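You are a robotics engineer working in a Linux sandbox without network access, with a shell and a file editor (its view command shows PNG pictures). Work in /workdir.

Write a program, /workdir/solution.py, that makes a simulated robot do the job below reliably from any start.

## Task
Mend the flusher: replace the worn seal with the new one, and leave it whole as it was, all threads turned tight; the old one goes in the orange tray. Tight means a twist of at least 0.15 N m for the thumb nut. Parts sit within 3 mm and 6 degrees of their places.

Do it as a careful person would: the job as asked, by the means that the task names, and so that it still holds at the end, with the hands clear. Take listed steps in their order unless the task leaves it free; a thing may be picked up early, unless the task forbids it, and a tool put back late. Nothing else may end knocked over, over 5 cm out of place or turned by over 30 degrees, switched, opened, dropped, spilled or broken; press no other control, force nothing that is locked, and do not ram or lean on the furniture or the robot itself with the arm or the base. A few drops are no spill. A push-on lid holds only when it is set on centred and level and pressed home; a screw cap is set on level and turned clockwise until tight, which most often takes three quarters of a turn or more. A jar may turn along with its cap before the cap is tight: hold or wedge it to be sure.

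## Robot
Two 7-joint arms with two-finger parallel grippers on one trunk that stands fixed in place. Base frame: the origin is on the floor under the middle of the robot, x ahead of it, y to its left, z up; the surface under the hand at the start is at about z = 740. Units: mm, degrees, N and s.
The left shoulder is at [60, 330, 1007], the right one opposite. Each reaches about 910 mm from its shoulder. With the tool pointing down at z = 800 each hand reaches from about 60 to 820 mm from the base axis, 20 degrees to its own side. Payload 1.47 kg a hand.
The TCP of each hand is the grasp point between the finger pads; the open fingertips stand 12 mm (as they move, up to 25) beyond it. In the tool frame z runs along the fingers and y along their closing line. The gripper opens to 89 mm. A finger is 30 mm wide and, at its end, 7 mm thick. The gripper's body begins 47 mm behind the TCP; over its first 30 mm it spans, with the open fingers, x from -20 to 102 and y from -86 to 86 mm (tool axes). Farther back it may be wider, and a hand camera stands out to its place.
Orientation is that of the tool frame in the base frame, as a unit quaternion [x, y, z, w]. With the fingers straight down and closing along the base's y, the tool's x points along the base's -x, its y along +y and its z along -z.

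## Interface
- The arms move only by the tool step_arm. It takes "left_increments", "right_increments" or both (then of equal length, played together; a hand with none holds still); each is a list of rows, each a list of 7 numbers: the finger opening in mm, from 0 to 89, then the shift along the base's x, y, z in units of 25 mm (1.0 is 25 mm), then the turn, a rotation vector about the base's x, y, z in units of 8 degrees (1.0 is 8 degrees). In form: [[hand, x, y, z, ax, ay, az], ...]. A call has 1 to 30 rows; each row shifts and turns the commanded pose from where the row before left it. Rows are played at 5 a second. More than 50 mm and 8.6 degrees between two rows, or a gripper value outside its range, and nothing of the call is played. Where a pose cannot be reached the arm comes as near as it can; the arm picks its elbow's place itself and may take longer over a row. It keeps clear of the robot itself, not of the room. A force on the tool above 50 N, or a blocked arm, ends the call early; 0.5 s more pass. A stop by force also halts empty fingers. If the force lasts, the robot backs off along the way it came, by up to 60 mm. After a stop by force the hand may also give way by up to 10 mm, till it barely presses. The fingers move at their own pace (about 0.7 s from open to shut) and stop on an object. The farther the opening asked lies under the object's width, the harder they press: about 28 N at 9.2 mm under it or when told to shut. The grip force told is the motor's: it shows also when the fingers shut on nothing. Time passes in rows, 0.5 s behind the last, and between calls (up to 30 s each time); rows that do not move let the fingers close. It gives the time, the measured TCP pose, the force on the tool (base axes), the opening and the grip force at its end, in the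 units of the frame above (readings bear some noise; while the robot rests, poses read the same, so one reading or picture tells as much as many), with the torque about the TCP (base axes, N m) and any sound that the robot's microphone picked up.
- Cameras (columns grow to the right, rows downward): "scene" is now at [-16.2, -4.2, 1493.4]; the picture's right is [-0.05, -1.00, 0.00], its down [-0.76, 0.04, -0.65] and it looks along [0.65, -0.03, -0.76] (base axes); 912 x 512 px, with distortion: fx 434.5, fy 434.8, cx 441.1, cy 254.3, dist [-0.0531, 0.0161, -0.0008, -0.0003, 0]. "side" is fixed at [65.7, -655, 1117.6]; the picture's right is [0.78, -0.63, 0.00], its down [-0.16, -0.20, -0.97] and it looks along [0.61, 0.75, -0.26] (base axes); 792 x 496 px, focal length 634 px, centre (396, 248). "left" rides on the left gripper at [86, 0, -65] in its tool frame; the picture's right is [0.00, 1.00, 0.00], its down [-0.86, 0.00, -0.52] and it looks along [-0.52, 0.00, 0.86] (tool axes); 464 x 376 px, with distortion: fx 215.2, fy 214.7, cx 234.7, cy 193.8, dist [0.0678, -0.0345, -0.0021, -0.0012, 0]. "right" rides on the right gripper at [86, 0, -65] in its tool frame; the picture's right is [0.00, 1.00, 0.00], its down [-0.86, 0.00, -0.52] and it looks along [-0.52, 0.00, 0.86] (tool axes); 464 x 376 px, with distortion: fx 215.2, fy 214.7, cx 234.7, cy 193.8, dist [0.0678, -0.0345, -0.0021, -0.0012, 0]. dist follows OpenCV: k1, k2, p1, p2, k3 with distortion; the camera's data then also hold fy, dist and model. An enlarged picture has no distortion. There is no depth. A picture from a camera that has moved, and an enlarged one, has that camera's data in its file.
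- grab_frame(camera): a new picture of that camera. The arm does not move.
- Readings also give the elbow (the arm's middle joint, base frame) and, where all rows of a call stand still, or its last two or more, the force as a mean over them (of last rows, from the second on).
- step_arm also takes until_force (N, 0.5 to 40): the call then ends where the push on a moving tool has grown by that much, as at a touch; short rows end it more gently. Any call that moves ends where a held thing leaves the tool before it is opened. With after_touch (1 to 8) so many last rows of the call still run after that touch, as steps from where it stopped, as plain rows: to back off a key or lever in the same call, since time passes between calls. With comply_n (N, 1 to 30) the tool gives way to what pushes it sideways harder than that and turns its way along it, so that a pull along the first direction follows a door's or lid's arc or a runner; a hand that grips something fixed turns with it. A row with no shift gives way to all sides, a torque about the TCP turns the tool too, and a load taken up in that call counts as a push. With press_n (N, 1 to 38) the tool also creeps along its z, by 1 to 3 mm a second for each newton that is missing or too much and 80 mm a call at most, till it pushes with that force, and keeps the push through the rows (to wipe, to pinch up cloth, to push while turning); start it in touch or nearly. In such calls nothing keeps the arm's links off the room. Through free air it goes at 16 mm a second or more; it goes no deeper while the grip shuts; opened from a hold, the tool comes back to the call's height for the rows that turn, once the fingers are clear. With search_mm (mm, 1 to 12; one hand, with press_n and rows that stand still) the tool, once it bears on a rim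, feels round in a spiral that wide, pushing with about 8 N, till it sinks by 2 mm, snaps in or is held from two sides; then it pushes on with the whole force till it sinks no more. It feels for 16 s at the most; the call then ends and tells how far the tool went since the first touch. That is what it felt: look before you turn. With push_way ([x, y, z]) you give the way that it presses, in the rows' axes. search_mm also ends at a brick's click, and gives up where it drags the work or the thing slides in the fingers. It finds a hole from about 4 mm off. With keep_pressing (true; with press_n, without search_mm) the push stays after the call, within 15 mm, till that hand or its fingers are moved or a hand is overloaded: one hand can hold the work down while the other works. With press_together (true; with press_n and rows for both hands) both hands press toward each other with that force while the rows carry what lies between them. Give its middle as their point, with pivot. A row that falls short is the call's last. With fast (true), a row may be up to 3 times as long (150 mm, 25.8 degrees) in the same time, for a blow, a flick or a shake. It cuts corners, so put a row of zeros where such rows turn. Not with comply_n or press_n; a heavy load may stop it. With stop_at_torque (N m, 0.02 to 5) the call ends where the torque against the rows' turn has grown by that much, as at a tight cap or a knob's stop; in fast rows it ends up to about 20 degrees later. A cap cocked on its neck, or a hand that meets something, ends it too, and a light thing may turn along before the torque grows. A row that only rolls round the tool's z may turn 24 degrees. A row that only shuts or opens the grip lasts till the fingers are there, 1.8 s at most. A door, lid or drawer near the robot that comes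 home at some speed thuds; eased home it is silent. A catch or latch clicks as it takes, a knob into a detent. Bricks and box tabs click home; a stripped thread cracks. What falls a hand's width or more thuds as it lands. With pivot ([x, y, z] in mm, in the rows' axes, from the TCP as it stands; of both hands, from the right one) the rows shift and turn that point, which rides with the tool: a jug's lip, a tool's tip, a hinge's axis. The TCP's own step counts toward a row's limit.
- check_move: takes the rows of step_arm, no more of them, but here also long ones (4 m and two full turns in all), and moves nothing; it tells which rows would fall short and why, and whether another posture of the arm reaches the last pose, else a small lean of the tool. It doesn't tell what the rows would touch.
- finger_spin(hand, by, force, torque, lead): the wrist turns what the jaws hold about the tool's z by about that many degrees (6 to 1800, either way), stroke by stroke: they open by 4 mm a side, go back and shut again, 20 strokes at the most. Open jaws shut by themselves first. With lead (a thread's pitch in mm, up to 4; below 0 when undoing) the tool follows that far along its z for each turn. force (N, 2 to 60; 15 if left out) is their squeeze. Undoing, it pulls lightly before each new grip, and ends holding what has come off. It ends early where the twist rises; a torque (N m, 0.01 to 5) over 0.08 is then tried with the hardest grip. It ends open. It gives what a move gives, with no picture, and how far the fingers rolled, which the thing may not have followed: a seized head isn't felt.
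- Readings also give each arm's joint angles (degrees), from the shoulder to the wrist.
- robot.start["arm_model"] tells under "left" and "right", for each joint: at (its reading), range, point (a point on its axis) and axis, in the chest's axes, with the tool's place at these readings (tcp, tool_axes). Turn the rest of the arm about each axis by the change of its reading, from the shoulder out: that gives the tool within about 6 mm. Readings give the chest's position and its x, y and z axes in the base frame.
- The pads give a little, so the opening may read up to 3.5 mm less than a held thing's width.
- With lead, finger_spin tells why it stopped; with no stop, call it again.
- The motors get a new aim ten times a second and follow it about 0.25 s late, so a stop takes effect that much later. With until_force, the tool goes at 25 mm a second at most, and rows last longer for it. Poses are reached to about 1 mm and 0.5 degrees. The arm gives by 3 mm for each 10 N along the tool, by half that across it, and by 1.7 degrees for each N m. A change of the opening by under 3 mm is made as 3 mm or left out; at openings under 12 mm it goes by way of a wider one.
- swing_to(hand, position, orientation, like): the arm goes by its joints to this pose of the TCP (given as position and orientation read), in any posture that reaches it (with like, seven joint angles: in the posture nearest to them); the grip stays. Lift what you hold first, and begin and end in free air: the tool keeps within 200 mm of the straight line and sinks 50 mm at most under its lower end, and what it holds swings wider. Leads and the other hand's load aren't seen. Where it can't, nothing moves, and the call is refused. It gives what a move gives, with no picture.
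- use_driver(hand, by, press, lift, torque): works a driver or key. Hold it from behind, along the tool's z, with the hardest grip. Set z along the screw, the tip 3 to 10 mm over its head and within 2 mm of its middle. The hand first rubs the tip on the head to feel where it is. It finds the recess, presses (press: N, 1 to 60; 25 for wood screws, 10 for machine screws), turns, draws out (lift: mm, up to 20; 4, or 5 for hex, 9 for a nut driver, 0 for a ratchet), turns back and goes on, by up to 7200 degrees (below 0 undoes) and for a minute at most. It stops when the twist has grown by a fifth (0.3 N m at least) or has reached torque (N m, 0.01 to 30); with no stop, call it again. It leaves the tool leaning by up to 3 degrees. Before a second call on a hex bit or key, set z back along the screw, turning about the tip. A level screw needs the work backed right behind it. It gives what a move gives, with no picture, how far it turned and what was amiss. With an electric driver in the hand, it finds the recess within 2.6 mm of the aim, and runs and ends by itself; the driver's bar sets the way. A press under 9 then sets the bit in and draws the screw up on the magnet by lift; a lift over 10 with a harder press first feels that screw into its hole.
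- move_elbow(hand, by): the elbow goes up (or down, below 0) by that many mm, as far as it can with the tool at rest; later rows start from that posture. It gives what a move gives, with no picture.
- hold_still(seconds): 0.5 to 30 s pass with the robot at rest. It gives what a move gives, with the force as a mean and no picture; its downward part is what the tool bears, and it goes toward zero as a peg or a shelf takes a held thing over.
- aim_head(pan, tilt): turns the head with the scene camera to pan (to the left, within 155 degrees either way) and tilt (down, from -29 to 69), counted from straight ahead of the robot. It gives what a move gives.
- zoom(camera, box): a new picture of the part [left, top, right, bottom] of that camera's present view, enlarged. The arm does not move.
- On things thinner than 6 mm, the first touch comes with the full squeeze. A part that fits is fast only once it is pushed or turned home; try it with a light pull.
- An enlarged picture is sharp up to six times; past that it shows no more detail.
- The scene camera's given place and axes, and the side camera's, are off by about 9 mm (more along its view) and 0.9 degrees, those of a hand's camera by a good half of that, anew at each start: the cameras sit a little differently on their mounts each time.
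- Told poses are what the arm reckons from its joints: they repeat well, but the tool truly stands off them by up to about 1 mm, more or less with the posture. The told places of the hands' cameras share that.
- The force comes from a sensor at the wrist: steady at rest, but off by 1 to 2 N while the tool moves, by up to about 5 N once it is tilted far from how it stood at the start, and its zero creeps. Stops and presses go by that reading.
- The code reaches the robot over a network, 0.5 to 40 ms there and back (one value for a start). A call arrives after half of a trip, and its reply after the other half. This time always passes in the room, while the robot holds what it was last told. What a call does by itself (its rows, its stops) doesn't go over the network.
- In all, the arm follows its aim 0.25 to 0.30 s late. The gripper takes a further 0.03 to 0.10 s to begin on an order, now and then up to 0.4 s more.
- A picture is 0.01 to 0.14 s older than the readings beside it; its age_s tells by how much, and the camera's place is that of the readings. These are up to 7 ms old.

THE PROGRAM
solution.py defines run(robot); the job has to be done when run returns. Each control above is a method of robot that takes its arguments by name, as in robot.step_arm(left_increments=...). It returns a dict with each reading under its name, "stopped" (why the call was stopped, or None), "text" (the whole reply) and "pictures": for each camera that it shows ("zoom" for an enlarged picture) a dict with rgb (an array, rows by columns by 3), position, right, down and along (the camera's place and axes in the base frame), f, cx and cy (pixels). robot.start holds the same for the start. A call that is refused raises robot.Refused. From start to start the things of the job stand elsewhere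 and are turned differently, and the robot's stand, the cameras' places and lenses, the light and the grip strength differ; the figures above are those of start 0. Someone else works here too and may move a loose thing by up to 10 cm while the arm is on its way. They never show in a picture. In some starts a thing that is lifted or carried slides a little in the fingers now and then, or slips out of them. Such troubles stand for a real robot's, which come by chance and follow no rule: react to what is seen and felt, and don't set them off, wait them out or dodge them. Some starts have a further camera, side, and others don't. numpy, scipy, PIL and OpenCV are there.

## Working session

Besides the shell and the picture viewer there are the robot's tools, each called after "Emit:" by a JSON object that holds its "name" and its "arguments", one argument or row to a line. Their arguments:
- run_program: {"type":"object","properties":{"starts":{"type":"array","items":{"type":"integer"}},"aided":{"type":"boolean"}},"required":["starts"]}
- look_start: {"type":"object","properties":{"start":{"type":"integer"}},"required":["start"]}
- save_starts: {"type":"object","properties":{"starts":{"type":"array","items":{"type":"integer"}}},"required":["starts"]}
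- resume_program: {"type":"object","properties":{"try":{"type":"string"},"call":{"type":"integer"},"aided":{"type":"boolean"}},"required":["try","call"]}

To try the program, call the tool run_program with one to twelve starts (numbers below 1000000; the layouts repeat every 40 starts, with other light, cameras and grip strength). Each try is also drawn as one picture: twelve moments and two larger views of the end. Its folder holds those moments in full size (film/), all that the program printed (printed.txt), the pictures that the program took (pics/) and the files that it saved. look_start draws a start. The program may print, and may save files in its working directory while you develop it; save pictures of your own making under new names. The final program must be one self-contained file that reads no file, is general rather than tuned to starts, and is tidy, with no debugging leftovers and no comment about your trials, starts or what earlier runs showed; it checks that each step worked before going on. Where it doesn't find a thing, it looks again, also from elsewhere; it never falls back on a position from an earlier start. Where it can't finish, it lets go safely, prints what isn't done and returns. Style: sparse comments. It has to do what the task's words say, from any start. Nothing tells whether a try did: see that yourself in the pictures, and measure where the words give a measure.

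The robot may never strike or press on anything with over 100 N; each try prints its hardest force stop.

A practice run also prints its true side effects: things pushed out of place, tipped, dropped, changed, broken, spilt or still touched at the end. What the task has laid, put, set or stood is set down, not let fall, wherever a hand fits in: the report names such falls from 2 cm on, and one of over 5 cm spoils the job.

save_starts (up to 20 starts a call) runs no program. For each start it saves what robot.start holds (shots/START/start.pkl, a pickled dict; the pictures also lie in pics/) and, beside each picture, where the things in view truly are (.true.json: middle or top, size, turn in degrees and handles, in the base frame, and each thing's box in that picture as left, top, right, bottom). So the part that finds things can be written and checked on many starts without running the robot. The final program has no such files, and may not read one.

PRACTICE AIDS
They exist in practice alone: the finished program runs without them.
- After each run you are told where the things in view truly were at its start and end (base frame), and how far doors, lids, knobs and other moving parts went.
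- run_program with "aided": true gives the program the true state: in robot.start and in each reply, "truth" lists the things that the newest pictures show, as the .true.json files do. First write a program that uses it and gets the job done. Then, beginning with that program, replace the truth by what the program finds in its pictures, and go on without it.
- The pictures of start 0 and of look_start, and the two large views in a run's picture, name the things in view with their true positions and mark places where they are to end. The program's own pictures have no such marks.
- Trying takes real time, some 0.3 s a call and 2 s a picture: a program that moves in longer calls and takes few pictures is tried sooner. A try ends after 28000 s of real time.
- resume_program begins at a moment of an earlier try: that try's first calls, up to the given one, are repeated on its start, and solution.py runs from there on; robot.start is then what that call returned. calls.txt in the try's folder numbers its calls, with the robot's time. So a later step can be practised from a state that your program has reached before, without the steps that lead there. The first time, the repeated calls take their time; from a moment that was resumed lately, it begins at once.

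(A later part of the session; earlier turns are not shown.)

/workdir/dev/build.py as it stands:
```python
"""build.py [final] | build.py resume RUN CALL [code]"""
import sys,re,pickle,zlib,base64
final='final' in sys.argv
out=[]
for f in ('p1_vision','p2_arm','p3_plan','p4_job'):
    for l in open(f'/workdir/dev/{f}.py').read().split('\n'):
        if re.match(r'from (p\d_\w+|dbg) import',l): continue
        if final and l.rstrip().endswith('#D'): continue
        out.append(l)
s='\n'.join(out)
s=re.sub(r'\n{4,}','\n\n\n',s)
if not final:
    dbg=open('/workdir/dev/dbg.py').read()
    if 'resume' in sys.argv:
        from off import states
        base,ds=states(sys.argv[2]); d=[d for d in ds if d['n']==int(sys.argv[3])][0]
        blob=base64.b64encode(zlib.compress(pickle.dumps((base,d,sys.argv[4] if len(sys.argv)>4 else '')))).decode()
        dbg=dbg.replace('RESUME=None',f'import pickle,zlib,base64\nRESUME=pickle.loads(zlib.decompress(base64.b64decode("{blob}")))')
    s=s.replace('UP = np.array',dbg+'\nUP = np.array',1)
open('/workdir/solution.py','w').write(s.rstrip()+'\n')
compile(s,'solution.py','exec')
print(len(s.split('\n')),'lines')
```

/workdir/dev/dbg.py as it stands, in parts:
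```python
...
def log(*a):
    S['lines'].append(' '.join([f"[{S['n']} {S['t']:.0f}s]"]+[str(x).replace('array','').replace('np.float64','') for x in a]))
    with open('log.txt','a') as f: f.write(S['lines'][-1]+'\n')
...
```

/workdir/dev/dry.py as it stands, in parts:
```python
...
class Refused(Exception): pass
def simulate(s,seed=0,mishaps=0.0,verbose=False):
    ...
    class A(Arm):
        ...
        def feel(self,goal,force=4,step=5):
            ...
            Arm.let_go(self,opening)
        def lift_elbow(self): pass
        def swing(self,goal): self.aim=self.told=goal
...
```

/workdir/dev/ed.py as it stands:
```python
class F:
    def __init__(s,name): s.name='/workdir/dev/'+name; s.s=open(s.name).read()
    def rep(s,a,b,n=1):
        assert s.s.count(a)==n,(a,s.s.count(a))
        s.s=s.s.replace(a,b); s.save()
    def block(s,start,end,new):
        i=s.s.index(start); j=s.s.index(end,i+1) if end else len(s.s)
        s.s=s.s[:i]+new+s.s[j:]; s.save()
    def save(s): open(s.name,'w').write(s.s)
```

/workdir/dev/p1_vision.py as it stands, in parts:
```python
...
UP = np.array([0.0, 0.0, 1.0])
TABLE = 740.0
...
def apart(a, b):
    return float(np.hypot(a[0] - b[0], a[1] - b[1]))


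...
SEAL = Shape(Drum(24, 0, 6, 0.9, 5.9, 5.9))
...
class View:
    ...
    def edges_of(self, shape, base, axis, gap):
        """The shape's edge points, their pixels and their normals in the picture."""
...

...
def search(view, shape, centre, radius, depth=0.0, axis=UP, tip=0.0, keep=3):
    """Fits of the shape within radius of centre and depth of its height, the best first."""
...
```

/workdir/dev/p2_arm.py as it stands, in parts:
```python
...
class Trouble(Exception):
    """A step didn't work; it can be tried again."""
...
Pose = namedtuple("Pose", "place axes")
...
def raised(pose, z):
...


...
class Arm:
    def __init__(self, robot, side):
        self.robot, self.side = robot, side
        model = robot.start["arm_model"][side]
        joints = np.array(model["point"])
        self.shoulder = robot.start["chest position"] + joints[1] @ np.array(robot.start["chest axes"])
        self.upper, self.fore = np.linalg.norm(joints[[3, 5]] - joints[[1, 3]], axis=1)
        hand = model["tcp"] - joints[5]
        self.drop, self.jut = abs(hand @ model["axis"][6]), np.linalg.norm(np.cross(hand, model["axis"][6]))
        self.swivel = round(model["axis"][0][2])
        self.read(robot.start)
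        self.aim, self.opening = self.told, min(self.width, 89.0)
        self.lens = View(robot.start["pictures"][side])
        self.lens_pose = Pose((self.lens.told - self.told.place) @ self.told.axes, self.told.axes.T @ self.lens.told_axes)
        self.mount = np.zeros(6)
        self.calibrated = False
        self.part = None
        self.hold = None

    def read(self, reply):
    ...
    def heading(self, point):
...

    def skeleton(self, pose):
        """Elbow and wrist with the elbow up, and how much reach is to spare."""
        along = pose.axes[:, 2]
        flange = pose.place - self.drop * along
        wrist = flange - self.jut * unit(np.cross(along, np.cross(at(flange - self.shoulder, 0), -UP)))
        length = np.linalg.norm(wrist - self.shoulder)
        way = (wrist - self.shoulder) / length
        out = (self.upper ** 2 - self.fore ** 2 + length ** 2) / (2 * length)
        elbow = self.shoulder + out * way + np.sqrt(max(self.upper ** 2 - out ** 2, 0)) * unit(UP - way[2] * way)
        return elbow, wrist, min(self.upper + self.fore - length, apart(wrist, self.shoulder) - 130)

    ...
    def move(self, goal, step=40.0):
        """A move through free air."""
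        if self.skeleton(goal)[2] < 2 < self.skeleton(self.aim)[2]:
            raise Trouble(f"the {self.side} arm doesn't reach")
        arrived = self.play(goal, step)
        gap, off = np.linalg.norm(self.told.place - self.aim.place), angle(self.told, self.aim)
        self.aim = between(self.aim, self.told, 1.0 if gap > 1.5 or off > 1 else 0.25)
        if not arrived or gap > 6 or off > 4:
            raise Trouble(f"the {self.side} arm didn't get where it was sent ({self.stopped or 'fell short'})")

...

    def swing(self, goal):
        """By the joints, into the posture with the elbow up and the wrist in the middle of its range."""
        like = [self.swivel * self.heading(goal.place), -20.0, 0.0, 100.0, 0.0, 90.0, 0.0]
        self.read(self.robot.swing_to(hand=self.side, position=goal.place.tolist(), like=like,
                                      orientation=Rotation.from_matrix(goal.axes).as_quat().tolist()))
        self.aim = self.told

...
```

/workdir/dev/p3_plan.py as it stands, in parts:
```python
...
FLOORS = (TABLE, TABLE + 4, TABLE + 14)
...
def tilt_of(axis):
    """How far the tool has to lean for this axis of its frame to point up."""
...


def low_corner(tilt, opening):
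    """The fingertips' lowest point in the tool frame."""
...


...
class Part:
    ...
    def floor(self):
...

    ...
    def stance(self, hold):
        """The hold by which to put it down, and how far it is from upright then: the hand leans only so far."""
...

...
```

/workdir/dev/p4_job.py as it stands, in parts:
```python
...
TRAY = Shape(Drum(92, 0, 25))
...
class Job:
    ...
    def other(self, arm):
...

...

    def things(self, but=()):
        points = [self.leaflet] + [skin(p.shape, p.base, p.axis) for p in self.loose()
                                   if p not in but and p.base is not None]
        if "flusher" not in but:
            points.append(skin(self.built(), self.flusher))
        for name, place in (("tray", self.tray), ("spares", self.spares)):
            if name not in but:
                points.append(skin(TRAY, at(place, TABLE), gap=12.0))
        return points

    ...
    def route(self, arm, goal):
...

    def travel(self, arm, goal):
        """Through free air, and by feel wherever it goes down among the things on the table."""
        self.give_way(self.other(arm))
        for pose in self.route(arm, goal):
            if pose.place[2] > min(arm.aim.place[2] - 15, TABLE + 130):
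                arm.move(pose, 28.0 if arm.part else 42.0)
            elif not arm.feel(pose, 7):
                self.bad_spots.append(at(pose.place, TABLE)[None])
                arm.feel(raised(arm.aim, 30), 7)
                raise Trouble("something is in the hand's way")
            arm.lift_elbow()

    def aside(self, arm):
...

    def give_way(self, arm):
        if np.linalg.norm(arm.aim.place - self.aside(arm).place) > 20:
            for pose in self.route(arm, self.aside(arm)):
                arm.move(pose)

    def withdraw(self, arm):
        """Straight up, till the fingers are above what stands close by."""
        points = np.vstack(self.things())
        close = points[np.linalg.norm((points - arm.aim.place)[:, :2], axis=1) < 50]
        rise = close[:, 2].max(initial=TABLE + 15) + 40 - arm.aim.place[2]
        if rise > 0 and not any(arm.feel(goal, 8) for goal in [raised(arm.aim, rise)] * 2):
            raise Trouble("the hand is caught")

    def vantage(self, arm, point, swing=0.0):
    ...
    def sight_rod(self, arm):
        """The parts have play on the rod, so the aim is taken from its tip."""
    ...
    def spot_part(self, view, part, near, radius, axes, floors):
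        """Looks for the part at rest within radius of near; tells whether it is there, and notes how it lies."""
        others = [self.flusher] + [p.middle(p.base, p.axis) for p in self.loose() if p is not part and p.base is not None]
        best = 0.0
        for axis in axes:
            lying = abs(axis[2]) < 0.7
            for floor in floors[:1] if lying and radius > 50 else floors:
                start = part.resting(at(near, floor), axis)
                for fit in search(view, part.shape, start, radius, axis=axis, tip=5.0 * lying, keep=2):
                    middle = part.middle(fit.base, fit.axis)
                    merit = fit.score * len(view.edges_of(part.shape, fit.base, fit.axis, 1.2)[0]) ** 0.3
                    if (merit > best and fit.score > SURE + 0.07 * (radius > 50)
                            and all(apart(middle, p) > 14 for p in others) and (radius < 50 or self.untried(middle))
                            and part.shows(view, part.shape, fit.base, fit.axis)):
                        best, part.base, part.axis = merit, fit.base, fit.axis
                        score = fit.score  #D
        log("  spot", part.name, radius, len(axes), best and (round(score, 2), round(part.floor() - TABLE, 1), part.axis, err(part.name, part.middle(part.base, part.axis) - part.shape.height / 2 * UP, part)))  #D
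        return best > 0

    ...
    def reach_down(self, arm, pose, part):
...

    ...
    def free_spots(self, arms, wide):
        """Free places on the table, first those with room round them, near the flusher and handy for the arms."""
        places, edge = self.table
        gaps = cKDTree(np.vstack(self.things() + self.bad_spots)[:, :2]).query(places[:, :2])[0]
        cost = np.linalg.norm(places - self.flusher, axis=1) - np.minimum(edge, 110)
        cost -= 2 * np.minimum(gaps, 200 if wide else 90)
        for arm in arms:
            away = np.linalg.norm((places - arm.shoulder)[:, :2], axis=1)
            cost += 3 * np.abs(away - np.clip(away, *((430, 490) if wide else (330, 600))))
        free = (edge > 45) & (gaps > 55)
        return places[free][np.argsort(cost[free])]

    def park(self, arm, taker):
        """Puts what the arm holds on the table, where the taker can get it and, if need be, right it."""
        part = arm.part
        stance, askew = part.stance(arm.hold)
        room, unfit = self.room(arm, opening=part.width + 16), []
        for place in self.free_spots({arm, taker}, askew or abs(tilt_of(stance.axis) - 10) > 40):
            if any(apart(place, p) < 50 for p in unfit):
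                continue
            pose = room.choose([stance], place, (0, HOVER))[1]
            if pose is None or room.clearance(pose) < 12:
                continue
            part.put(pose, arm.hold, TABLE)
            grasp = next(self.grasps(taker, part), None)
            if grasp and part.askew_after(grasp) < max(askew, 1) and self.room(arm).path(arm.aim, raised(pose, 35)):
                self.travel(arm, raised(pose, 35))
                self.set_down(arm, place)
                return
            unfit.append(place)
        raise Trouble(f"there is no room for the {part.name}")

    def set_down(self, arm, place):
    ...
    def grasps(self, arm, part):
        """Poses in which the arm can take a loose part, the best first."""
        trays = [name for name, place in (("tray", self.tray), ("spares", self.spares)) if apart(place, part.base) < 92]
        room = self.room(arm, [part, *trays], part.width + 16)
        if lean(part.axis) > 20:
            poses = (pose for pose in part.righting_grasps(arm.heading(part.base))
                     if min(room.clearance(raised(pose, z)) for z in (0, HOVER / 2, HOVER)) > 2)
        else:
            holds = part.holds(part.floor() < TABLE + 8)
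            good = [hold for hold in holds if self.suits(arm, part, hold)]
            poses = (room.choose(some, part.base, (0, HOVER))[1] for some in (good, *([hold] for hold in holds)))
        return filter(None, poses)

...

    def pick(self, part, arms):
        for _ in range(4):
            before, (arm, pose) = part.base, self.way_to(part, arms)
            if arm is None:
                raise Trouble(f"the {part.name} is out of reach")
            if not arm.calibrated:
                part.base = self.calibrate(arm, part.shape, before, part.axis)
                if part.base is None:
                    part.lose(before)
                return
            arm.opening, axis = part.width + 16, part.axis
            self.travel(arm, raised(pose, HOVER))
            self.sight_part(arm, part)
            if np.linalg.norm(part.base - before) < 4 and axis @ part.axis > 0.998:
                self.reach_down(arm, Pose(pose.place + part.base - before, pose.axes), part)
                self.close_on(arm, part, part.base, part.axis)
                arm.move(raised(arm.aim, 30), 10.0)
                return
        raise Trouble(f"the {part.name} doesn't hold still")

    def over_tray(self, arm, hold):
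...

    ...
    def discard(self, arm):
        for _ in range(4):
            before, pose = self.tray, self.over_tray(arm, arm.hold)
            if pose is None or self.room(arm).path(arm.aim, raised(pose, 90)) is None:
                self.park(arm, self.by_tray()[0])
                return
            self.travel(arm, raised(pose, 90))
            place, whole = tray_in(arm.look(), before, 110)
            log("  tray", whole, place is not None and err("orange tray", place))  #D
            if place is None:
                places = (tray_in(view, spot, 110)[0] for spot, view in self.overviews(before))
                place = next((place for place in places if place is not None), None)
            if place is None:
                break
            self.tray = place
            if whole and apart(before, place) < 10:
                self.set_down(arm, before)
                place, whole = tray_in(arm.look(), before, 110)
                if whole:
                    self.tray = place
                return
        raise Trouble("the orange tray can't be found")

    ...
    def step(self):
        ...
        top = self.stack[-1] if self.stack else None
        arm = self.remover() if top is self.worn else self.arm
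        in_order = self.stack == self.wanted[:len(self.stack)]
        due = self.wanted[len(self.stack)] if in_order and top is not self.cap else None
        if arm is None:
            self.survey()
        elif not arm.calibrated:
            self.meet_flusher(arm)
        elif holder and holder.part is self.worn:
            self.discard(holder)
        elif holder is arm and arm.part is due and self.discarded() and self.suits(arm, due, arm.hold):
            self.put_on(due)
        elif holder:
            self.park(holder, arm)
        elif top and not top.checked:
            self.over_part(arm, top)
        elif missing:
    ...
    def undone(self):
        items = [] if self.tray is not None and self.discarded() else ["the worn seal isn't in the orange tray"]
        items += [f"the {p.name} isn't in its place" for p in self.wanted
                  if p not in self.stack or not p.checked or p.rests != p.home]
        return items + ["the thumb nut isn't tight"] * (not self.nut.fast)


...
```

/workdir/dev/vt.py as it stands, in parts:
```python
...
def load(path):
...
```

```bash
cd /workdir/dev; cat > /tmp/e1.py <<'E'
from ed import F
a=F('p2_arm.py')
a.rep("""        self.calibrated = False
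        self.part = None""","""        self.calibrated = self.fell_short = False
        self.part = None""")
a.rep("""        if not arrived or gap > 6 or off > 4:
            raise""","""        self.fell_short = arrived and (gap > 6 or off > 4)
        if self.fell_short or not arrived:
            raise""")
a.block("    def swing(self, goal):","    def lift_elbow",'''    def easy_posture(self, goal):
        """The elbow up and the wrist in the middle of its range."""
        return [self.swivel * self.heading(goal.place), -20.0, 0.0, 100.0, 0.0, 90.0, 0.0]

    def swing(self, goal):
        self.read(self.robot.swing_to(hand=self.side, position=goal.place.tolist(), like=self.easy_posture(goal),
                                      orientation=Rotation.from_matrix(goal.axes).as_quat().tolist()))
        self.aim, self.fell_short = self.told, False

''')
j=F('p4_job.py')
j.rep("""        self.give_way(self.other(arm))
        for pose in self.route(arm, goal):
            if pose""","""        self.give_way(self.other(arm))
        if arm.fell_short or (abs(arm.joints[2]) > 95 and apart(arm.aim.place, goal.place) > 150):
            self.give_way(arm)
        for pose in self.route(arm, goal):
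            if pose""")
j.block("    def give_way(self, arm):","    def withdraw",'''    def give_way(self, arm):
        """To the side, where there is also room to untwist the arm."""
        goal = self.aside(arm)
        try:
            for pose in self.route(arm, goal) if np.linalg.norm(arm.aim.place - goal.place) > 20 else []:
                arm.move(pose)
        except Trouble:
            if not arm.fell_short or arm.told.place[2] < goal.place[2] - 40:
                raise
        if arm.fell_short or np.abs(arm.joints - arm.easy_posture(goal)).max() > 60:
            arm.swing(goal)

''')
j.rep("""                    merit = fit.score * len(view.edges_of(part.shape, fit.base, fit.axis, 1.2)[0]) ** 0.3
""","""                    merit = fit.score * len(view.edges_of(part.shape, fit.base, fit.axis, 1.2)[0]) ** 0.3
                    if floor < FLOORS[-1] + 2 and bool(self.trays_at(middle, 70)) != (floor > TABLE + 2):
                        merit *= 0.8
""")
j.rep("""    def things(self, but=()):""","""    def trays_at(self, place, reach):
        return [name for name, middle in (("tray", self.tray), ("spares", self.spares)) if apart(middle, place) < reach]

    def things(self, but=()):""")
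j.rep("""        trays = [name for name, place in (("tray", self.tray), ("spares", self.spares)) if apart(place, part.base) < 92]
        room = self.room(arm, [part, *trays], part.width + 16)""","""        room = self.room(arm, [part, *self.trays_at(part.base, TRAY.radius)], part.width + 16)""")
j.rep("""                self.reach_down(arm, Pose(pose.place + part.base - before, pose.axes), part)
                self.close_on""","""                pose = Pose(pose.place + part.base - before, pose.axes)
                if part.shape is SEAL and part.floor() < TABLE + 8:
                    pose = self.feel_floor(arm, pose, part)
                self.reach_down(arm, pose, part)
                self.close_on""")
j.rep("""    def pick(self, part, arms):""",'''    def feel_floor(self, arm, pose, seal):
        """A seal is too flat to be taken by sight alone; gives the pose for the height that the fingertips felt."""
        self.reach_down(arm, raised(pose, 6), seal)
        if arm.feel(raised(pose, -11), 3, 1.2):
            raise Trouble(f"there is no flat top under the {seal.name}")
        tip = arm.told.place + arm.told.axes @ low_corner(tilt_of(UP @ pose.axes), arm.width)
        error = tip[2] - seal.base[2]
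        log("  floor", round(error, 1), arm.force)  #D
        seal.base = seal.base + error * UP
        arm.move(raised(pose, error + 2), 10.0)
        return raised(pose, error)

    def pick(self, part, arms):''')
j.rep("""            if whole and apart(before, place) < 10:
                self.set_down(arm, before)""","""            if whole and apart(before, place) < 15:
                self.set_down(arm, place if self.over_tray(arm, arm.hold) else before)""")
j.rep("""        return items + ["the thumb nut isn't tight"] * (not self.nut.fast)""","""        return items + ["the thumb nut isn't tight"] * (self.nut in self.stack and not self.nut.fast)""")
E
python3 /tmp/e1.py 2>&1 || PYTHONPATH=. python3 /tmp/e1.py; cat dry.py; python3 build.py
```

```text
Traceback (most recent call last):
  File "/tmp/e1.py", line 1, in <module>
    from ed import F
ModuleNotFoundError: No module named 'ed'
"""Planning-only simulation with perfect perception and random mishaps."""
import sys,pickle,time,traceback
import p4_job,dbg,p2_arm
from p4_job import *
np.set_printoptions(precision=0,suppress=True,linewidth=200)
L=pickle.load(open('layouts.pkl','rb'))
class Refused(Exception): pass
def simulate(s,seed=0,mishaps=0.0,verbose=False):
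    lay=L[s]; rng=np.random.default_rng(seed*100+s); notes=[]; say=(lambda *a:print('   ',*a)) if verbose else (lambda *a:None)
    def note(*a): notes.append(' '.join(map(str,a))); say(*a)
    p4_job.log=lambda *a: note(*a) if a[0]=='TROUBLE' else None
    p4_job.save_state=lambda job:None; p4_job.keep=lambda *a,**k:None; p4_job.print=lambda *a:None
    class R: start=lay['start']
    R.Refused=Refused
    true={}; stats=dict(moves=0,length=0.0,low=99,picks=0)
    def drop(arm):
        part=arm.part; b=arm.held()[0]
        for _ in range(200):
            spot=at(b+rng.normal(0,35,3),TABLE); axes=part.tumbles(); axis=UP if not axes or rng.random()<0.4 else axes[rng.integers(len(axes))] if rng.random()<0.8 else axes[-1]
            base=part.resting(spot,axis)
            if cKDTree(np.vstack(job.things())).query(skin(part.shape,base,axis))[0].min()>7 and spot[0]>310: break
        else: return
        true[part]=(base,axis); arm.width=0; note('drop',part.name,base,np.round(axis*10))
    class A(Arm):
        def play(self,goal,step,**o):
            n=np.linalg.norm(goal.place-self.aim.place); stats['moves']+=1; stats['length']+=n
            if self.skeleton(goal)[2]<0: note('UNREACHABLE',goal.place)
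            fell=self.part and n>60 and apart(goal.place,self.aim.place)>30 and rng.random()<mishaps
            if fell: self.told=between(self.aim,goal,rng.random()); drop(self)
            self.aim=self.told=goal; self.stopped=''
            self.check_hold(); return True
        def feel(self,goal,force=4,step=5):
            if self.part and apart(self.held()[0],job.flusher)>20:
                floor=TABLE+4*(apart(self.held()[0],job.tray)<50)
                z=skin(self.part.shape,goal.place+goal.axes@self.hold.base,goal.axes@self.hold.axis)[:,2].min()
                if z<floor-0.5: self.play(raised(goal,floor-z),1); return False
            if self.part and apart(self.held()[0],job.flusher)<20:
                z=(goal.place+goal.axes@self.hold.base)[2]-TABLE-self.part.home
                if z<-0.5: self.play(raised(goal,-z),1); return False
            return self.play(goal,step)
        def grip(self,opening): self.opening=self.width=float(np.clip(opening,0,89))
        def let_go(self,opening):
            if self.part: 
                b,a=self.held(); true[self.part]=(b,a if abs(a[2])<0.9 else UP*np.sign(a[2]))
            Arm.let_go(self,opening)
        def lift_elbow(self): pass
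        def swing(self,goal): self.aim=self.told=goal
        def look(self,points=None): return 'view'
    p4_job.Arm=A
    class J(Job):
        def survey(self):
            for arm in self.arms: arm.swing(self.aside(arm))
            places=grid(np.arange(290,1100,20.0),np.arange(-700,700,20.0),[TABLE]); edge=np.minimum(places[:,0]-280,700-np.abs(places[:,1]))
            self.settle(lay['flusher'],lay['seal'],lay['tray'],(places,edge),lay['board'])
            true[self.new]=(lay['seal'],UP)
        def calibrate(self,arm,shape,guess,axis=UP):
            top=skin(shape,guess,axis)[:,2].max(); n=0
            for swing,height in((0,80),(50,35),(-50,35),(0,35),(25,60)):
                pose=self.vantage(arm,at(guess,top+height),swing)
                if pose is not None and n<4: self.travel(arm,pose); n+=1
            if n>=3: arm.calibrated=True
            else: note('poor calibration',n)
            if arm is not self.arm: note('second arm')
            return guess
        def close_on(self,arm,part,base,axis=UP):
            arm.width=part.width; arm.opening=part.width-12; arm.part,arm.hold=part,part.held_at(arm.told,base,axis); stats['picks']+=1
            say('grip',arm.side,part.name,base,'tilt',round(tilt_of(UP@arm.told.axes)),'swing',round((heading_of(arm.told)-arm.heading(base)+180)%360-180))
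        def sight_flusher(self,arm): return 'view'
        def sight_rod(self,arm): pass
        def on_rod(self,view,part): return self.flusher+part.home*UP if part not in true or apart(true[part][0],self.flusher)<10 else None
        def sight_hold(self,arm): return False
        def sight_part(self,arm,part):
            b,a=true[part]
            if apart(b,part.base)>30: part.lose(part.base); raise Lost('moved '+part.name)
            part.base,part.axis=b,a
        def spot_part(self,view,part,near,radius,axes,floors):
            if apart(true[part][0],near)<radius: part.base,part.axis=true[part]; return True
        def unscrew(self,pose): self.close_on(self.arm,self.nut,self.flusher+self.nut.home*UP)
        def tighten(self): self.over_part(self.arm,self.nut); self.nut.fast=True
        def set_down(self,arm,place):
            part=arm.part; Job.set_down(self,arm,place); say('down',arm.side,part.name,place,np.round(part.axis*10))
            if part is not self.worn and rng.random()<mishaps/2:
                for _ in range(50):
                    b=true[part][0]+at(rng.uniform(-70,70,2),0)
                    if cKDTree(np.vstack(self.things([part]))).query(skin(part.shape,b,true[part][1]))[0].min()>10 and b[0]>310:
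                        true[part]=(b,true[part][1]); note('shifted',part.name,b); break
    job=J(R); p4_job.tray_in=lambda *a:(job.tray,True)
    t0=time.time(); end='ok'
    try: job.work()
    except Trouble as t:
        end='FAIL '+str(t)
        if verbose=='job': return job
    except Exception: end='CRASH '+traceback.format_exc()
    try: job.finish()
    except Exception: end+=' CRASH '+traceback.format_exc()
    return f"{s}/{seed} {end} picks {stats['picks']} len {stats['length']/1000:.0f} cpu {time.time()-t0:.0f} {[n for n in notes if not n.startswith(('TROUBLE','second'))][-3:] if end!='ok' or not mishaps else [n for n in notes if n.startswith(('TROUBLE','UNREACH','poor')) and 'left the' not in n and 'moved' not in n]}"
if __name__=='__main__':
    from multiprocessing import Pool
    starts=eval(sys.argv[1]); mis=float(sys.argv[2]) if len(sys.argv)>2 else 0; seed=eval(sys.argv[3]) if len(sys.argv)>3 else 0
    if isinstance(starts,int): print(simulate(starts,seed,mis,True))
    else:
        with Pool(2) as p:
            for r in p.starmap(simulate,[(s,k,mis) for s in starts for k in ([seed] if isinstance(seed,int) else seed)],1): print(r[:520])
1674 lines
```

```bash
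cd /workdir/dev; cat > /tmp/e2.py <<'E'
from ed import F
j=F('p4_job.py')
j.rep("""                    pose = self.feel_floor(arm, pose, part)
                self.reach_down(arm, pose, part)
""","""                    self.feel_floor(arm, pose, part)
                else:
                    self.reach_down(arm, pose, part)
""")
j.rep("""        arm.move(raised(pose, error + 2), 10.0)
        return raised(pose, error)
""","""        arm.move(raised(pose, error), 10.0)
""")
j.rep("by sight alone; gives the pose for the height that the fingertips felt.","by sight alone: the fingertips feel for what it lies on.")
d=F('dry.py')
d.rep("def swing(self,goal): self.aim=self.told=goal","def swing(self,goal): self.aim=self.told=goal; self.joints=np.array(self.easy_posture(goal)); self.fell_short=False")
d.rep("        def sight_rod(self,arm): pass","        def sight_rod(self,arm): pass\n        def feel_floor(self,arm,pose,part): self.reach_down(arm,pose,part)")
E
PYTHONPATH=. python3 /tmp/e2.py; python3 build.py resume 020_start6 173; sed -n 170,176p ../runs/020_start6/calls.txt | cut -c1-150
```

```text
1675 lines
170 450.9 s step_arm
171 452.1 s step_arm
172 453.6 s step_arm
173 453.6 s zoom
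174 454.6 s step_arm
175 456.9 s step_arm
176 460.3 s step_arm
```

Emit:
{"name": "resume_program", "arguments": {
  "try": "020_start6",
  "call": 173,
  "aided": true
}}

```text
start 6: the program ran to its end; ended at 559 s after 47 calls; force stops 0; side effects: none; picture: runs/021_start6/film.png
truly, at the start (base frame, mm): valve seat middle [547.0, 66.0, 813.0], turned -111.0 degrees; new seal middle [738.0, 477.0, 757.0], turned -103.0 degrees; valve cage middle [547.0, 66.0, 816.0], turned -111.0 degrees; thumb nut middle [547.0, 66.0, 864.0], turned -111.0 degrees; rod cap middle [547.0, 66.0, 884.0], turned -111.0 degrees; worn seal middle [547.0, 66.0, 793.0], turned -111.0 degrees; orange tray top [771.0, -133.0, 744.0], turned -103.0 degrees
truly, at the end (base frame, mm): valve seat middle [546.0, 67.0, 813.0], turned -111.0 degrees; new seal middle [738.0, 477.0, 757.0], turned -103.0 degrees; lift tube middle [431.0, 110.0, 767.0], turned -133.0 degrees; float middle [432.0, 9.0, 754.0], turned -123.0 degrees; valve cage middle [571.0, 210.0, 781.0], turned -94.0 degrees; thumb nut middle [491.0, -71.0, 746.0], turned -113.0 degrees; rod cap middle [473.0, 191.0, 749.0], turned -98.0 degrees; worn seal middle [587.0, -66.0, 743.0], turned -149.0 degrees; orange tray top [771.0, -133.0, 744.0], turned -103.0 degrees
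truly, parts that move: green mailer front wall turns from 90 (shut) to 0 (open) degrees: 0 at the start, 0 to 0 on the way, 0 at the end
Trouble: it found no way there; nothing moved
Trouble: the right arm didn't get where it was sent (fell short)
Trouble: it found no way there; nothing moved
Trouble: the right arm didn't get where it was sent (fell short)
Trouble: it found no way there; nothing moved
Stopped: it found no way there; nothing moved.
While clearing the right hand: the worn seal has left the hand.
Not done: the worn seal isn't in the orange tray.
Not done: the new seal isn't in its place.
Not done: the lift tube isn't in its place.
Not done: the float isn't in its place.
Not done: the valve cage isn't in its place.
Not done: the thumb nut isn't in its place.
Not done: the rod cap isn't in its place.
```

```bash
cd /workdir/runs; cat 021_start6/trace.txt | sed -e 's/F\[[^]]*\] T\[[^]]*\]//' | cut -c1-190 | tail -n 32; grep -v '   #' 021_start6/log.txt | cut -c1-170 | tail -n 22
```

```text
180 476.2 step_arm right n30 g89 d[   6.9   42.2 -143.4] p[386.6, -96.7, 843.3]  w88.8 j[-25.  -3.  60. 141.   4.  40.  -4.] None []
181 477.8 step_arm right n4 g89 d[  0.9   5.6 -19.1] p[386.9, -90.9, 824.9]  w88.8 j[-24.   3.  60. 142.  -5.  37.   3.] None []
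183 483.5 step_arm right n10 g89 d[ -2.6   5.9 -45. ] p[384.0, -85.1, 779.5]  w88.8 j[-10.  13.  45. 142. -18.  30.  63.] None []
185 485.3 step_arm right n4 g89 d[1.2 0.2 0. ] p[386.0, -84.4, 780.3]  w88.8 j[-16.  15.  51. 141. -22.  32.  41.] None []
186 487.8 step_arm right n10 g89 d[5.  0.7 0.7] p[391.0, -83.9, 780.9]  w88.8 j[-29.  23.  64. 139. -36.  36. -24.] None []
188 490.1 step_arm right n7 g89 d[-8.1 -5.3  0. ] p[382.2, -89.6, 780.5]  w88.8 j[-23.  15.  57. 142. -25.  32.  18.] None []
190 492.5 step_arm right n5 g64 d[ 6.4 -1.1 50. ] p[388.1, -91.1, 830.1]  w64.0 j[-65. -20.  85. 160. -62. -28.  57.] None []
192 493.4 step_arm right n1 g64 d[-0.  -0.3  0. ] p[388.5, -91.1, 830.7]  w64.0 j[-64. -20.  85. 160. -62. -29.  57.] None []
193 496.4 step_arm right n12 g64 d[  0.1   0.1 -55.8] p[388.7, -91.0, 774.3]  w64.0 j[-86. -36. 112. 160. -45. -45.  51.] None []
194 499.1 step_arm right n15 g64 d[  0.   0. -17.] p[388.4, -91.1, 764.9]  w64.0 j[-88. -39. 115. 160. -43. -47.  51.] stopped in row 11 (right hand): the force on the tool changed by as muc
195 499.8 step_arm right n1 g64 d[0.  0.  3.7] p[388.5, -91.2, 768.4]  w64.0 j[-88. -38. 114. 160. -44. -46.  51.] None []
196 501.5 step_arm right n1 g36 d[0. 0. 0.] p[388.4, -91.2, 768.6]  w44.4 j[-88. -38. 114. 160. -44. -46.  51.] None []
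197 502.7 step_arm right n3 g36 d[ 0.  0. 30.] p[388.3, -91.2, 798.4]  w44.4 j[-80. -28. 104. 161. -50. -38.  51.] None []
198 505.7 step_arm right n9 g36 d[-14.6 -89.8 333.5] p[374.1, -181.1, 1132.5]  w43.6 j[ -62.  -38.   45.  110. -134.  -80.  139.] None []
199 508.5 step_arm right n7 g36 d[ -43.8 -269.2   -0.1] p[330.6, -449.7, 1131.8]  w43.6 j[-113.  -21.   65.   96. -160.  -93.  155.] None []
200 511.9 step_arm right n20 g36 d[441.3 317.8   0. ] p[601.5, -253.3, 1131.0]  w43.6 j[-160.  -48.  116.   27. -127.  -96.  174.] None ['right hand out of reach, approached as far as the ar
201 514.4 step_arm right n9 g36 d[-271.3 -196.8    1. ] p[330.2, -450.4, 1130.9]  w43.6 j[-117.  -24.   65.   97. -158.  -94.  152.] None []
202 517.8 step_arm right n20 g36 d[441.4 317.9   0. ] p[601.6, -255.2, 1131.0]  w43.6 j[-161.  -48.  118.   27. -128.  -96.  175.] None ['right hand out of reach, approached as far as the ar
203 521.1 step_arm right n9 g36 d[-271.4 -194.9    1. ] p[330.2, -451.2, 1131.3]  w43.6 j[-117.  -24.   65.   97. -158.  -94.  152.] None []
204 524.5 step_arm right n13 g36 d[194.1 284.9   0. ] p[523.3, -166.2, 1131.6]  w43.6 j[-110.  -36.   87.   76. -129.  -81.  153.] None []
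205 525.8 move_elbow right n1 g0 d[0 0 0] p[523.3, -166.2, 1132.0]  w43.6 j[-118.  -21.  117.   73. -154.  -72.  169.] None ['right hand out of reach, approached as far as the arm can: row 1
206 533.2 step_arm right n30 g36 d[  28.2   41.  -140.6] p[549.9, -124.2, 990.9]  w43.6 j[-107.  -30.  106.   97. -133.  -51.  147.] None []
207 539.7 step_arm right n30 g36 d[  28.2   41.  -140.6] p[576.8, -82.3, 850.1]  w43.6 j[-124.  -33.  132.  108. -112.  -28.  120.] None []
208 542.5 step_arm right n10 g36 d[  9.4  13.7 -46.9] p[586.4, -68.3, 803.2]  w43.6 j[-134.  -34.  146.  113.  -91.  -21.   94.] None []
210 543.6 step_arm right n1 g36 d[ 0.1  0.4 -7. ] p[585.5, -68.1, 795.8]  w43.6 j[-128.  -44.  137.   99. -114.  -32.  124.] None []
211 544.9 step_arm right n4 g36 d[  3.6  -2.  -16. ] p[589.1, -70.2, 779.9]  w43.6 j[-129.  -46.  138.   98. -112.  -31.  123.] None []
212 547.4 step_arm right n23 g36 d[  0.   0. -27.] p[589.8, -71.2, 774.5]  w38.0 j[-130.  -46.  138.   99. -110.  -31.  121.] stopped in row 10 (right hand): the force on the tool changed by
213 548.4 step_arm right n5 g36 d[ 0.   0.  20.5] p[589.7, -70.2, 783.4]  w36.4 j[-128.  -46.  136.   98. -111.  -32.  123.] stopped in row 4 (right hand): the held thing left the tool; the 
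214 549.6 step_arm right n3 g36 d[ 0.   0.  11.6] p[590.0, -69.6, 795.2]  w36.4 j[-127.  -46.  134.   97. -112.  -34.  125.] None []
215 552.0 step_arm right n9 g36 d[-64.7 -95.  337. ] p[524.5, -165.6, 1131.8]  w36.4 j[-120.  -33.  103.   66. -138.  -84.  161.] None []
216 554.3 step_arm right n9 g36 d[-194.2 -284.9    0. ] p[329.8, -450.6, 1131.8]  w36.4 j[-115.  -23.   65.   96. -159.  -93.  153.] None []
217 559.4 swing_to right n1 g0 d[0 0 0] p[330.3, -449.9, 1131.9]  w36.4 j[-41. -34.  11. 120.   6.  94.  -8.] None []
[174 455s] STEP [] []
[182 478s] cal 0 50 [(([-2.6,  5.9, -3.1]), 0.71)]
[184 484s] cal 50 16 [(([ 4.8,  0.6, -3.4]), 0.75)]
[187 488s] cal -50 16 [(([-8.1, -5.4, -3.1]), 0.6)]
[189 490s] cal 0 16 [(([ 3. ,  4.4, -3.3]), 0.69)]
[189 490s] mount [ 5.2  1.2 -2.3 -0.3  0.5 -0.6] 0.67 err [-0.5 -0. ]
[189 490s] STEP [] []
[191 492s]   spot worn seal 8 1 (0.86, (0.0), ([0., 0., 1.]), 'err [-0.7 -0.5  0. ]')
[194 499s]   floor -0.2 [ 0.  -0.5  0. ]
[196 502s]   grip worn seal 44.4 [ 0.  -0.8 -0.2]
[197 503s] STEP [] ['worn seal']
[199 508s] TROUBLE it found no way there; nothing moved
[199 508s] STEP [] ['worn seal']
[200 512s] TROUBLE the right arm didn't get where it was sent (fell short)
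[200 512s] STEP [] ['worn seal']
[201 514s] TROUBLE it found no way there; nothing moved
[201 514s] STEP [] ['worn seal']
[202 518s] TROUBLE the right arm didn't get where it was sent (fell short)
[202 518s] STEP [] ['worn seal']
[203 521s] TROUBLE it found no way there; nothing moved
[209 542s]   hold worn seal 0.26 [ 0.4 -0.3  0.3] | 0.56 [ 3.5  0.3 -0.4] [-5.4 -4.2 -3.1] SLID true err [1.  0.3 3.7] tilt 3
```

```bash
cd /workdir/runs; python3 - <<'E'
import glob,re,numpy as np
for f in sorted(glob.glob('01[6-9]_*/trace.txt')+glob.glob('02*/trace.txt')):
    J=[];N=[]
    for l in open(f):
        m=re.search(r' j\[([^\]]*)\]',l)
        if m: J.append([float(x) for x in m.group(1).replace('-',' -').split()]); N.append(l.split()[0])
    J=np.array(J)
    bad=np.where((np.abs(J[:,2])>80)|(np.abs(J[:,4])>95))[0]
    if J[:,3].max()>150 or len(bad): print(f.split('/')[0], J[:,3].max(), len(bad), len(bad) and (N[bad[0]],J[bad[0]-1],J[bad[0]]))
E
```

```text
017_start15 158.0 0 0
017_start17 156.0 0 0
017_start18 152.0 0 0
017_start19 157.0 0 0
017_start21 151.0 0 0
017_start23 167.0 0 0
017_start24 164.0 3 ('190', array([-28.,  -7.,  37., 153.,  90.,  -4., -75.]), array([ -96.,  -20.,  103.,  148.,  122.,   11., -101.]))
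019_start13 162.0 0 0
019_start16 169.0 0 0
019_start25 168.0 2 ('297', array([ 29., -25., -23., 159.,  48.,   9., -64.]), array([ 94., -66., -90., 165.,  36., -38., -99.]))
019_start26 166.0 0 0
019_start27 156.0 0 0
019_start34 173.0 217 ('198', array([ 48., -28., -14., 173., -75.,  32., 113.]), array([  46.,   -7.,  -13.,  167., -102.,   26.,  143.]))
020_start25 154.0 6 ('195', array([-53.,  -2.,  79., 144.,  19.,   3., -15.]), array([-61.,  -2.,  86., 144.,  10.,   2.,  -8.]))
020_start3 152.0 3 ('174', array([-38.,  -3.,  76., 140.,  12.,   7.,  -9.]), array([   7.,   22.,   20.,  126., -108.,    0.,   95.]))
020_start30 152.0 0 0
020_start35 140.0 2 ('208', array([ 15.,  18., -19., 126.,  77.,  14., -88.]), array([  13.,   28.,  -17.,  122.,   98.,   15., -108.]))
020_start6 160.0 18 ('188', array([-21.,  15.,  56., 142., -24.,  32.,  18.]), array([-64., -21.,  85., 159., -64., -29.,  60.]))
021_start6 161.0 25 ('190', array([-23.,  15.,  57., 142., -25.,  32.,  18.]), array([-65., -20.,  85., 160., -62., -28.,  57.]))
```

```bash
cd /workdir/dev; cat > /tmp/e3.py <<'E'
from ed import F
a=F('p2_arm.py')
a.rep("min(self.upper + self.fore - length, apart(wrist, self.shoulder) - 130)","min(self.upper + self.fore - length, length - 240, apart(wrist, self.shoulder) - 130)")
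a.rep("""        self.fell_short = arrived and (gap > 6 or off > 4)
        if self.fell_short or not arrived:
            raise""","""        if not arrived or gap > 6 or off > 4:
            self.fell_short |= arrived
            raise""")
j=F('p4_job.py')
j.rep("""        if arm.fell_short or (abs(arm.joints[2]) > 95 and apart(arm.aim.place, goal.place) > 150):
""","""        if not arm.part and (arm.fell_short or (abs(arm.joints[2]) > 95 and apart(arm.aim.place, goal.place) > 150)):
""")
j.rep("""        if arm.fell_short or np.abs(arm.joints - arm.easy_posture(goal)).max() > 60:
""","""        if not arm.part and (arm.fell_short or np.abs(arm.joints - arm.easy_posture(goal)).max() > 60):
""")
j.rep("""        elif holder and holder.part is self.worn:""","""        elif holder and holder.fell_short:
            self.park(holder, holder)
        elif holder and holder.part is self.worn:""")
j.rep("to untwist the arm.","to untwist an arm with an empty hand.")
E
PYTHONPATH=. python3 /tmp/e3.py; export OMP_NUM_THREADS=1; time python3 dry.py 'range(40)' | cut -c1-200
```

```text
0/0 ok picks 12 len 10 cpu 2 []
1/0 ok picks 12 len 10 cpu 3 []
2/0 FAIL the left arm has no clear path picks 7 len 7 cpu 18 []
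3/0 ok picks 12 len 14 cpu 2 []
4/0 ok picks 12 len 10 cpu 2 []
5/0 FAIL the left arm has no clear path picks 7 len 6 cpu 16 []
6/0 ok picks 12 len 15 cpu 2 []
7/0 ok picks 12 len 10 cpu 2 []
8/0 ok picks 12 len 10 cpu 2 []
9/0 ok picks 12 len 10 cpu 3 []
10/0 ok picks 12 len 16 cpu 4 []
11/0 FAIL the left arm has no clear path picks 7 len 6 cpu 19 []
12/0 ok picks 12 len 14 cpu 2 []
13/0 ok picks 12 len 16 cpu 4 []
14/0 ok picks 12 len 10 cpu 3 []
15/0 ok picks 12 len 10 cpu 2 []
16/0 ok picks 12 len 10 cpu 2 []
17/0 ok picks 12 len 10 cpu 2 []
18/0 ok picks 12 len 10 cpu 2 []
19/0 FAIL the left arm has no clear path picks 7 len 6 cpu 16 []
20/0 ok picks 12 len 11 cpu 3 []
21/0 ok picks 12 len 10 cpu 3 []
22/0 ok picks 12 len 10 cpu 3 []
23/0 ok picks 12 len 14 cpu 2 []
24/0 ok picks 12 len 10 cpu 2 []
25/0 ok picks 12 len 10 cpu 2 []
26/0 ok picks 12 len 10 cpu 2 []
27/0 ok picks 12 len 15 cpu 2 []
28/0 ok picks 12 len 10 cpu 2 []
29/0 ok picks 12 len 10 cpu 3 []
30/0 ok picks 12 len 10 cpu 3 []
31/0 ok picks 12 len 10 cpu 3 []
32/0 ok picks 12 len 11 cpu 2 []
33/0 ok picks 12 len 15 cpu 2 []
34/0 ok picks 12 len 15 cpu 3 []
35/0 ok picks 12 len 15 cpu 3 []
36/0 ok picks 12 len 10 cpu 2 []
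37/0 ok picks 12 len 14 cpu 2 []
38/0 ok picks 12 len 15 cpu 3 []
39/0 ok picks 12 len 10 cpu 2 []
real	1m19.844s
user	2m37.307s
sys	0m0.292s
```

```bash
cd /workdir/dev; export OMP_NUM_THREADS=1; python3 dry.py 2 | tail -n 8 | cut -c1-200; sed -i 's/length - 240/length - 205/' p2_arm.py;  time python3 dry.py '[2,5,11,19,23,24,15,17]' | cut -c1-200; python3 - <<'E'
import pickle,numpy as np
L=pickle.load(open('layouts.pkl','rb'))
for s in (2,5,11,19,23,24): print(s,L[s]['flusher'],L[s]['seal'],L[s]['tray'])
E
```

```text
    grip left worn seal [513. 275. 790.] tilt 34 swing 0
    down left worn seal [ 627. -190.  744.] [ 0.  0. 10.]
    grip left new seal [640. 441. 754.] tilt 34 swing -20
    TROUBLE the left arm has no clear path
    TROUBLE the left arm has no clear path
    TROUBLE the left arm has no clear path
    down left new seal [470. 120. 740.] [ 0.  0. 10.]
2/0 FAIL the left arm has no clear path picks 7 len 7 cpu 19 []
2/0 ok picks 12 len 10 cpu 3 []
5/0 ok picks 12 len 10 cpu 2 []
11/0 ok picks 12 len 10 cpu 3 []
19/0 ok picks 12 len 10 cpu 2 []
23/0 ok picks 12 len 14 cpu 2 []
24/0 FAIL the left arm has no clear path picks 7 len 6 cpu 16 []
15/0 ok picks 12 len 10 cpu 2 []
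17/0 ok picks 12 len 10 cpu 2 []
2 [513. 275. 740.] [640. 441. 754.] [ 627. -190.  744.]
5 [492. 195. 740.] [669. 329. 754.] [ 667. -206.  744.]
11 [534. 312. 740.] [634. 465. 754.] [ 653. -104.  744.]
19 [525. 264. 740.] [645. 464. 754.] [ 700. -169.  744.]
23 [580. 225. 740.] [660. 351. 754.] [ 697. -246.  744.]
24 [484. 371. 740.] [615. 489. 754.] [ 627. -147.  744.]
real	0m21.721s
user	0m32.899s
sys	0m0.142s
```

```bash
cd /workdir/dev; cat > /tmp/e4.py <<'E'
from ed import F
a=F('p2_arm.py')
a.rep(" length - 205,","")
j=F('p4_job.py')
j.rep("(430, 490) if wide","(455, 500) if wide")
j.rep("askew or abs(tilt_of(stance.axis) - 10) > 40):","askew or abs(tilt_of(stance.axis) - 10) > 40 or part.shape is SEAL):")
E
PYTHONPATH=. python3 /tmp/e4.py; python3 build.py; grep -n "free_spots" p4_job.py
```

```text
1676 lines
545:    def free_spots(self, arms, wide):
562:        for place in self.free_spots({arm, taker}, askew or abs(tilt_of(stance.axis) - 10) > 40 or part.shape is SEAL):
```

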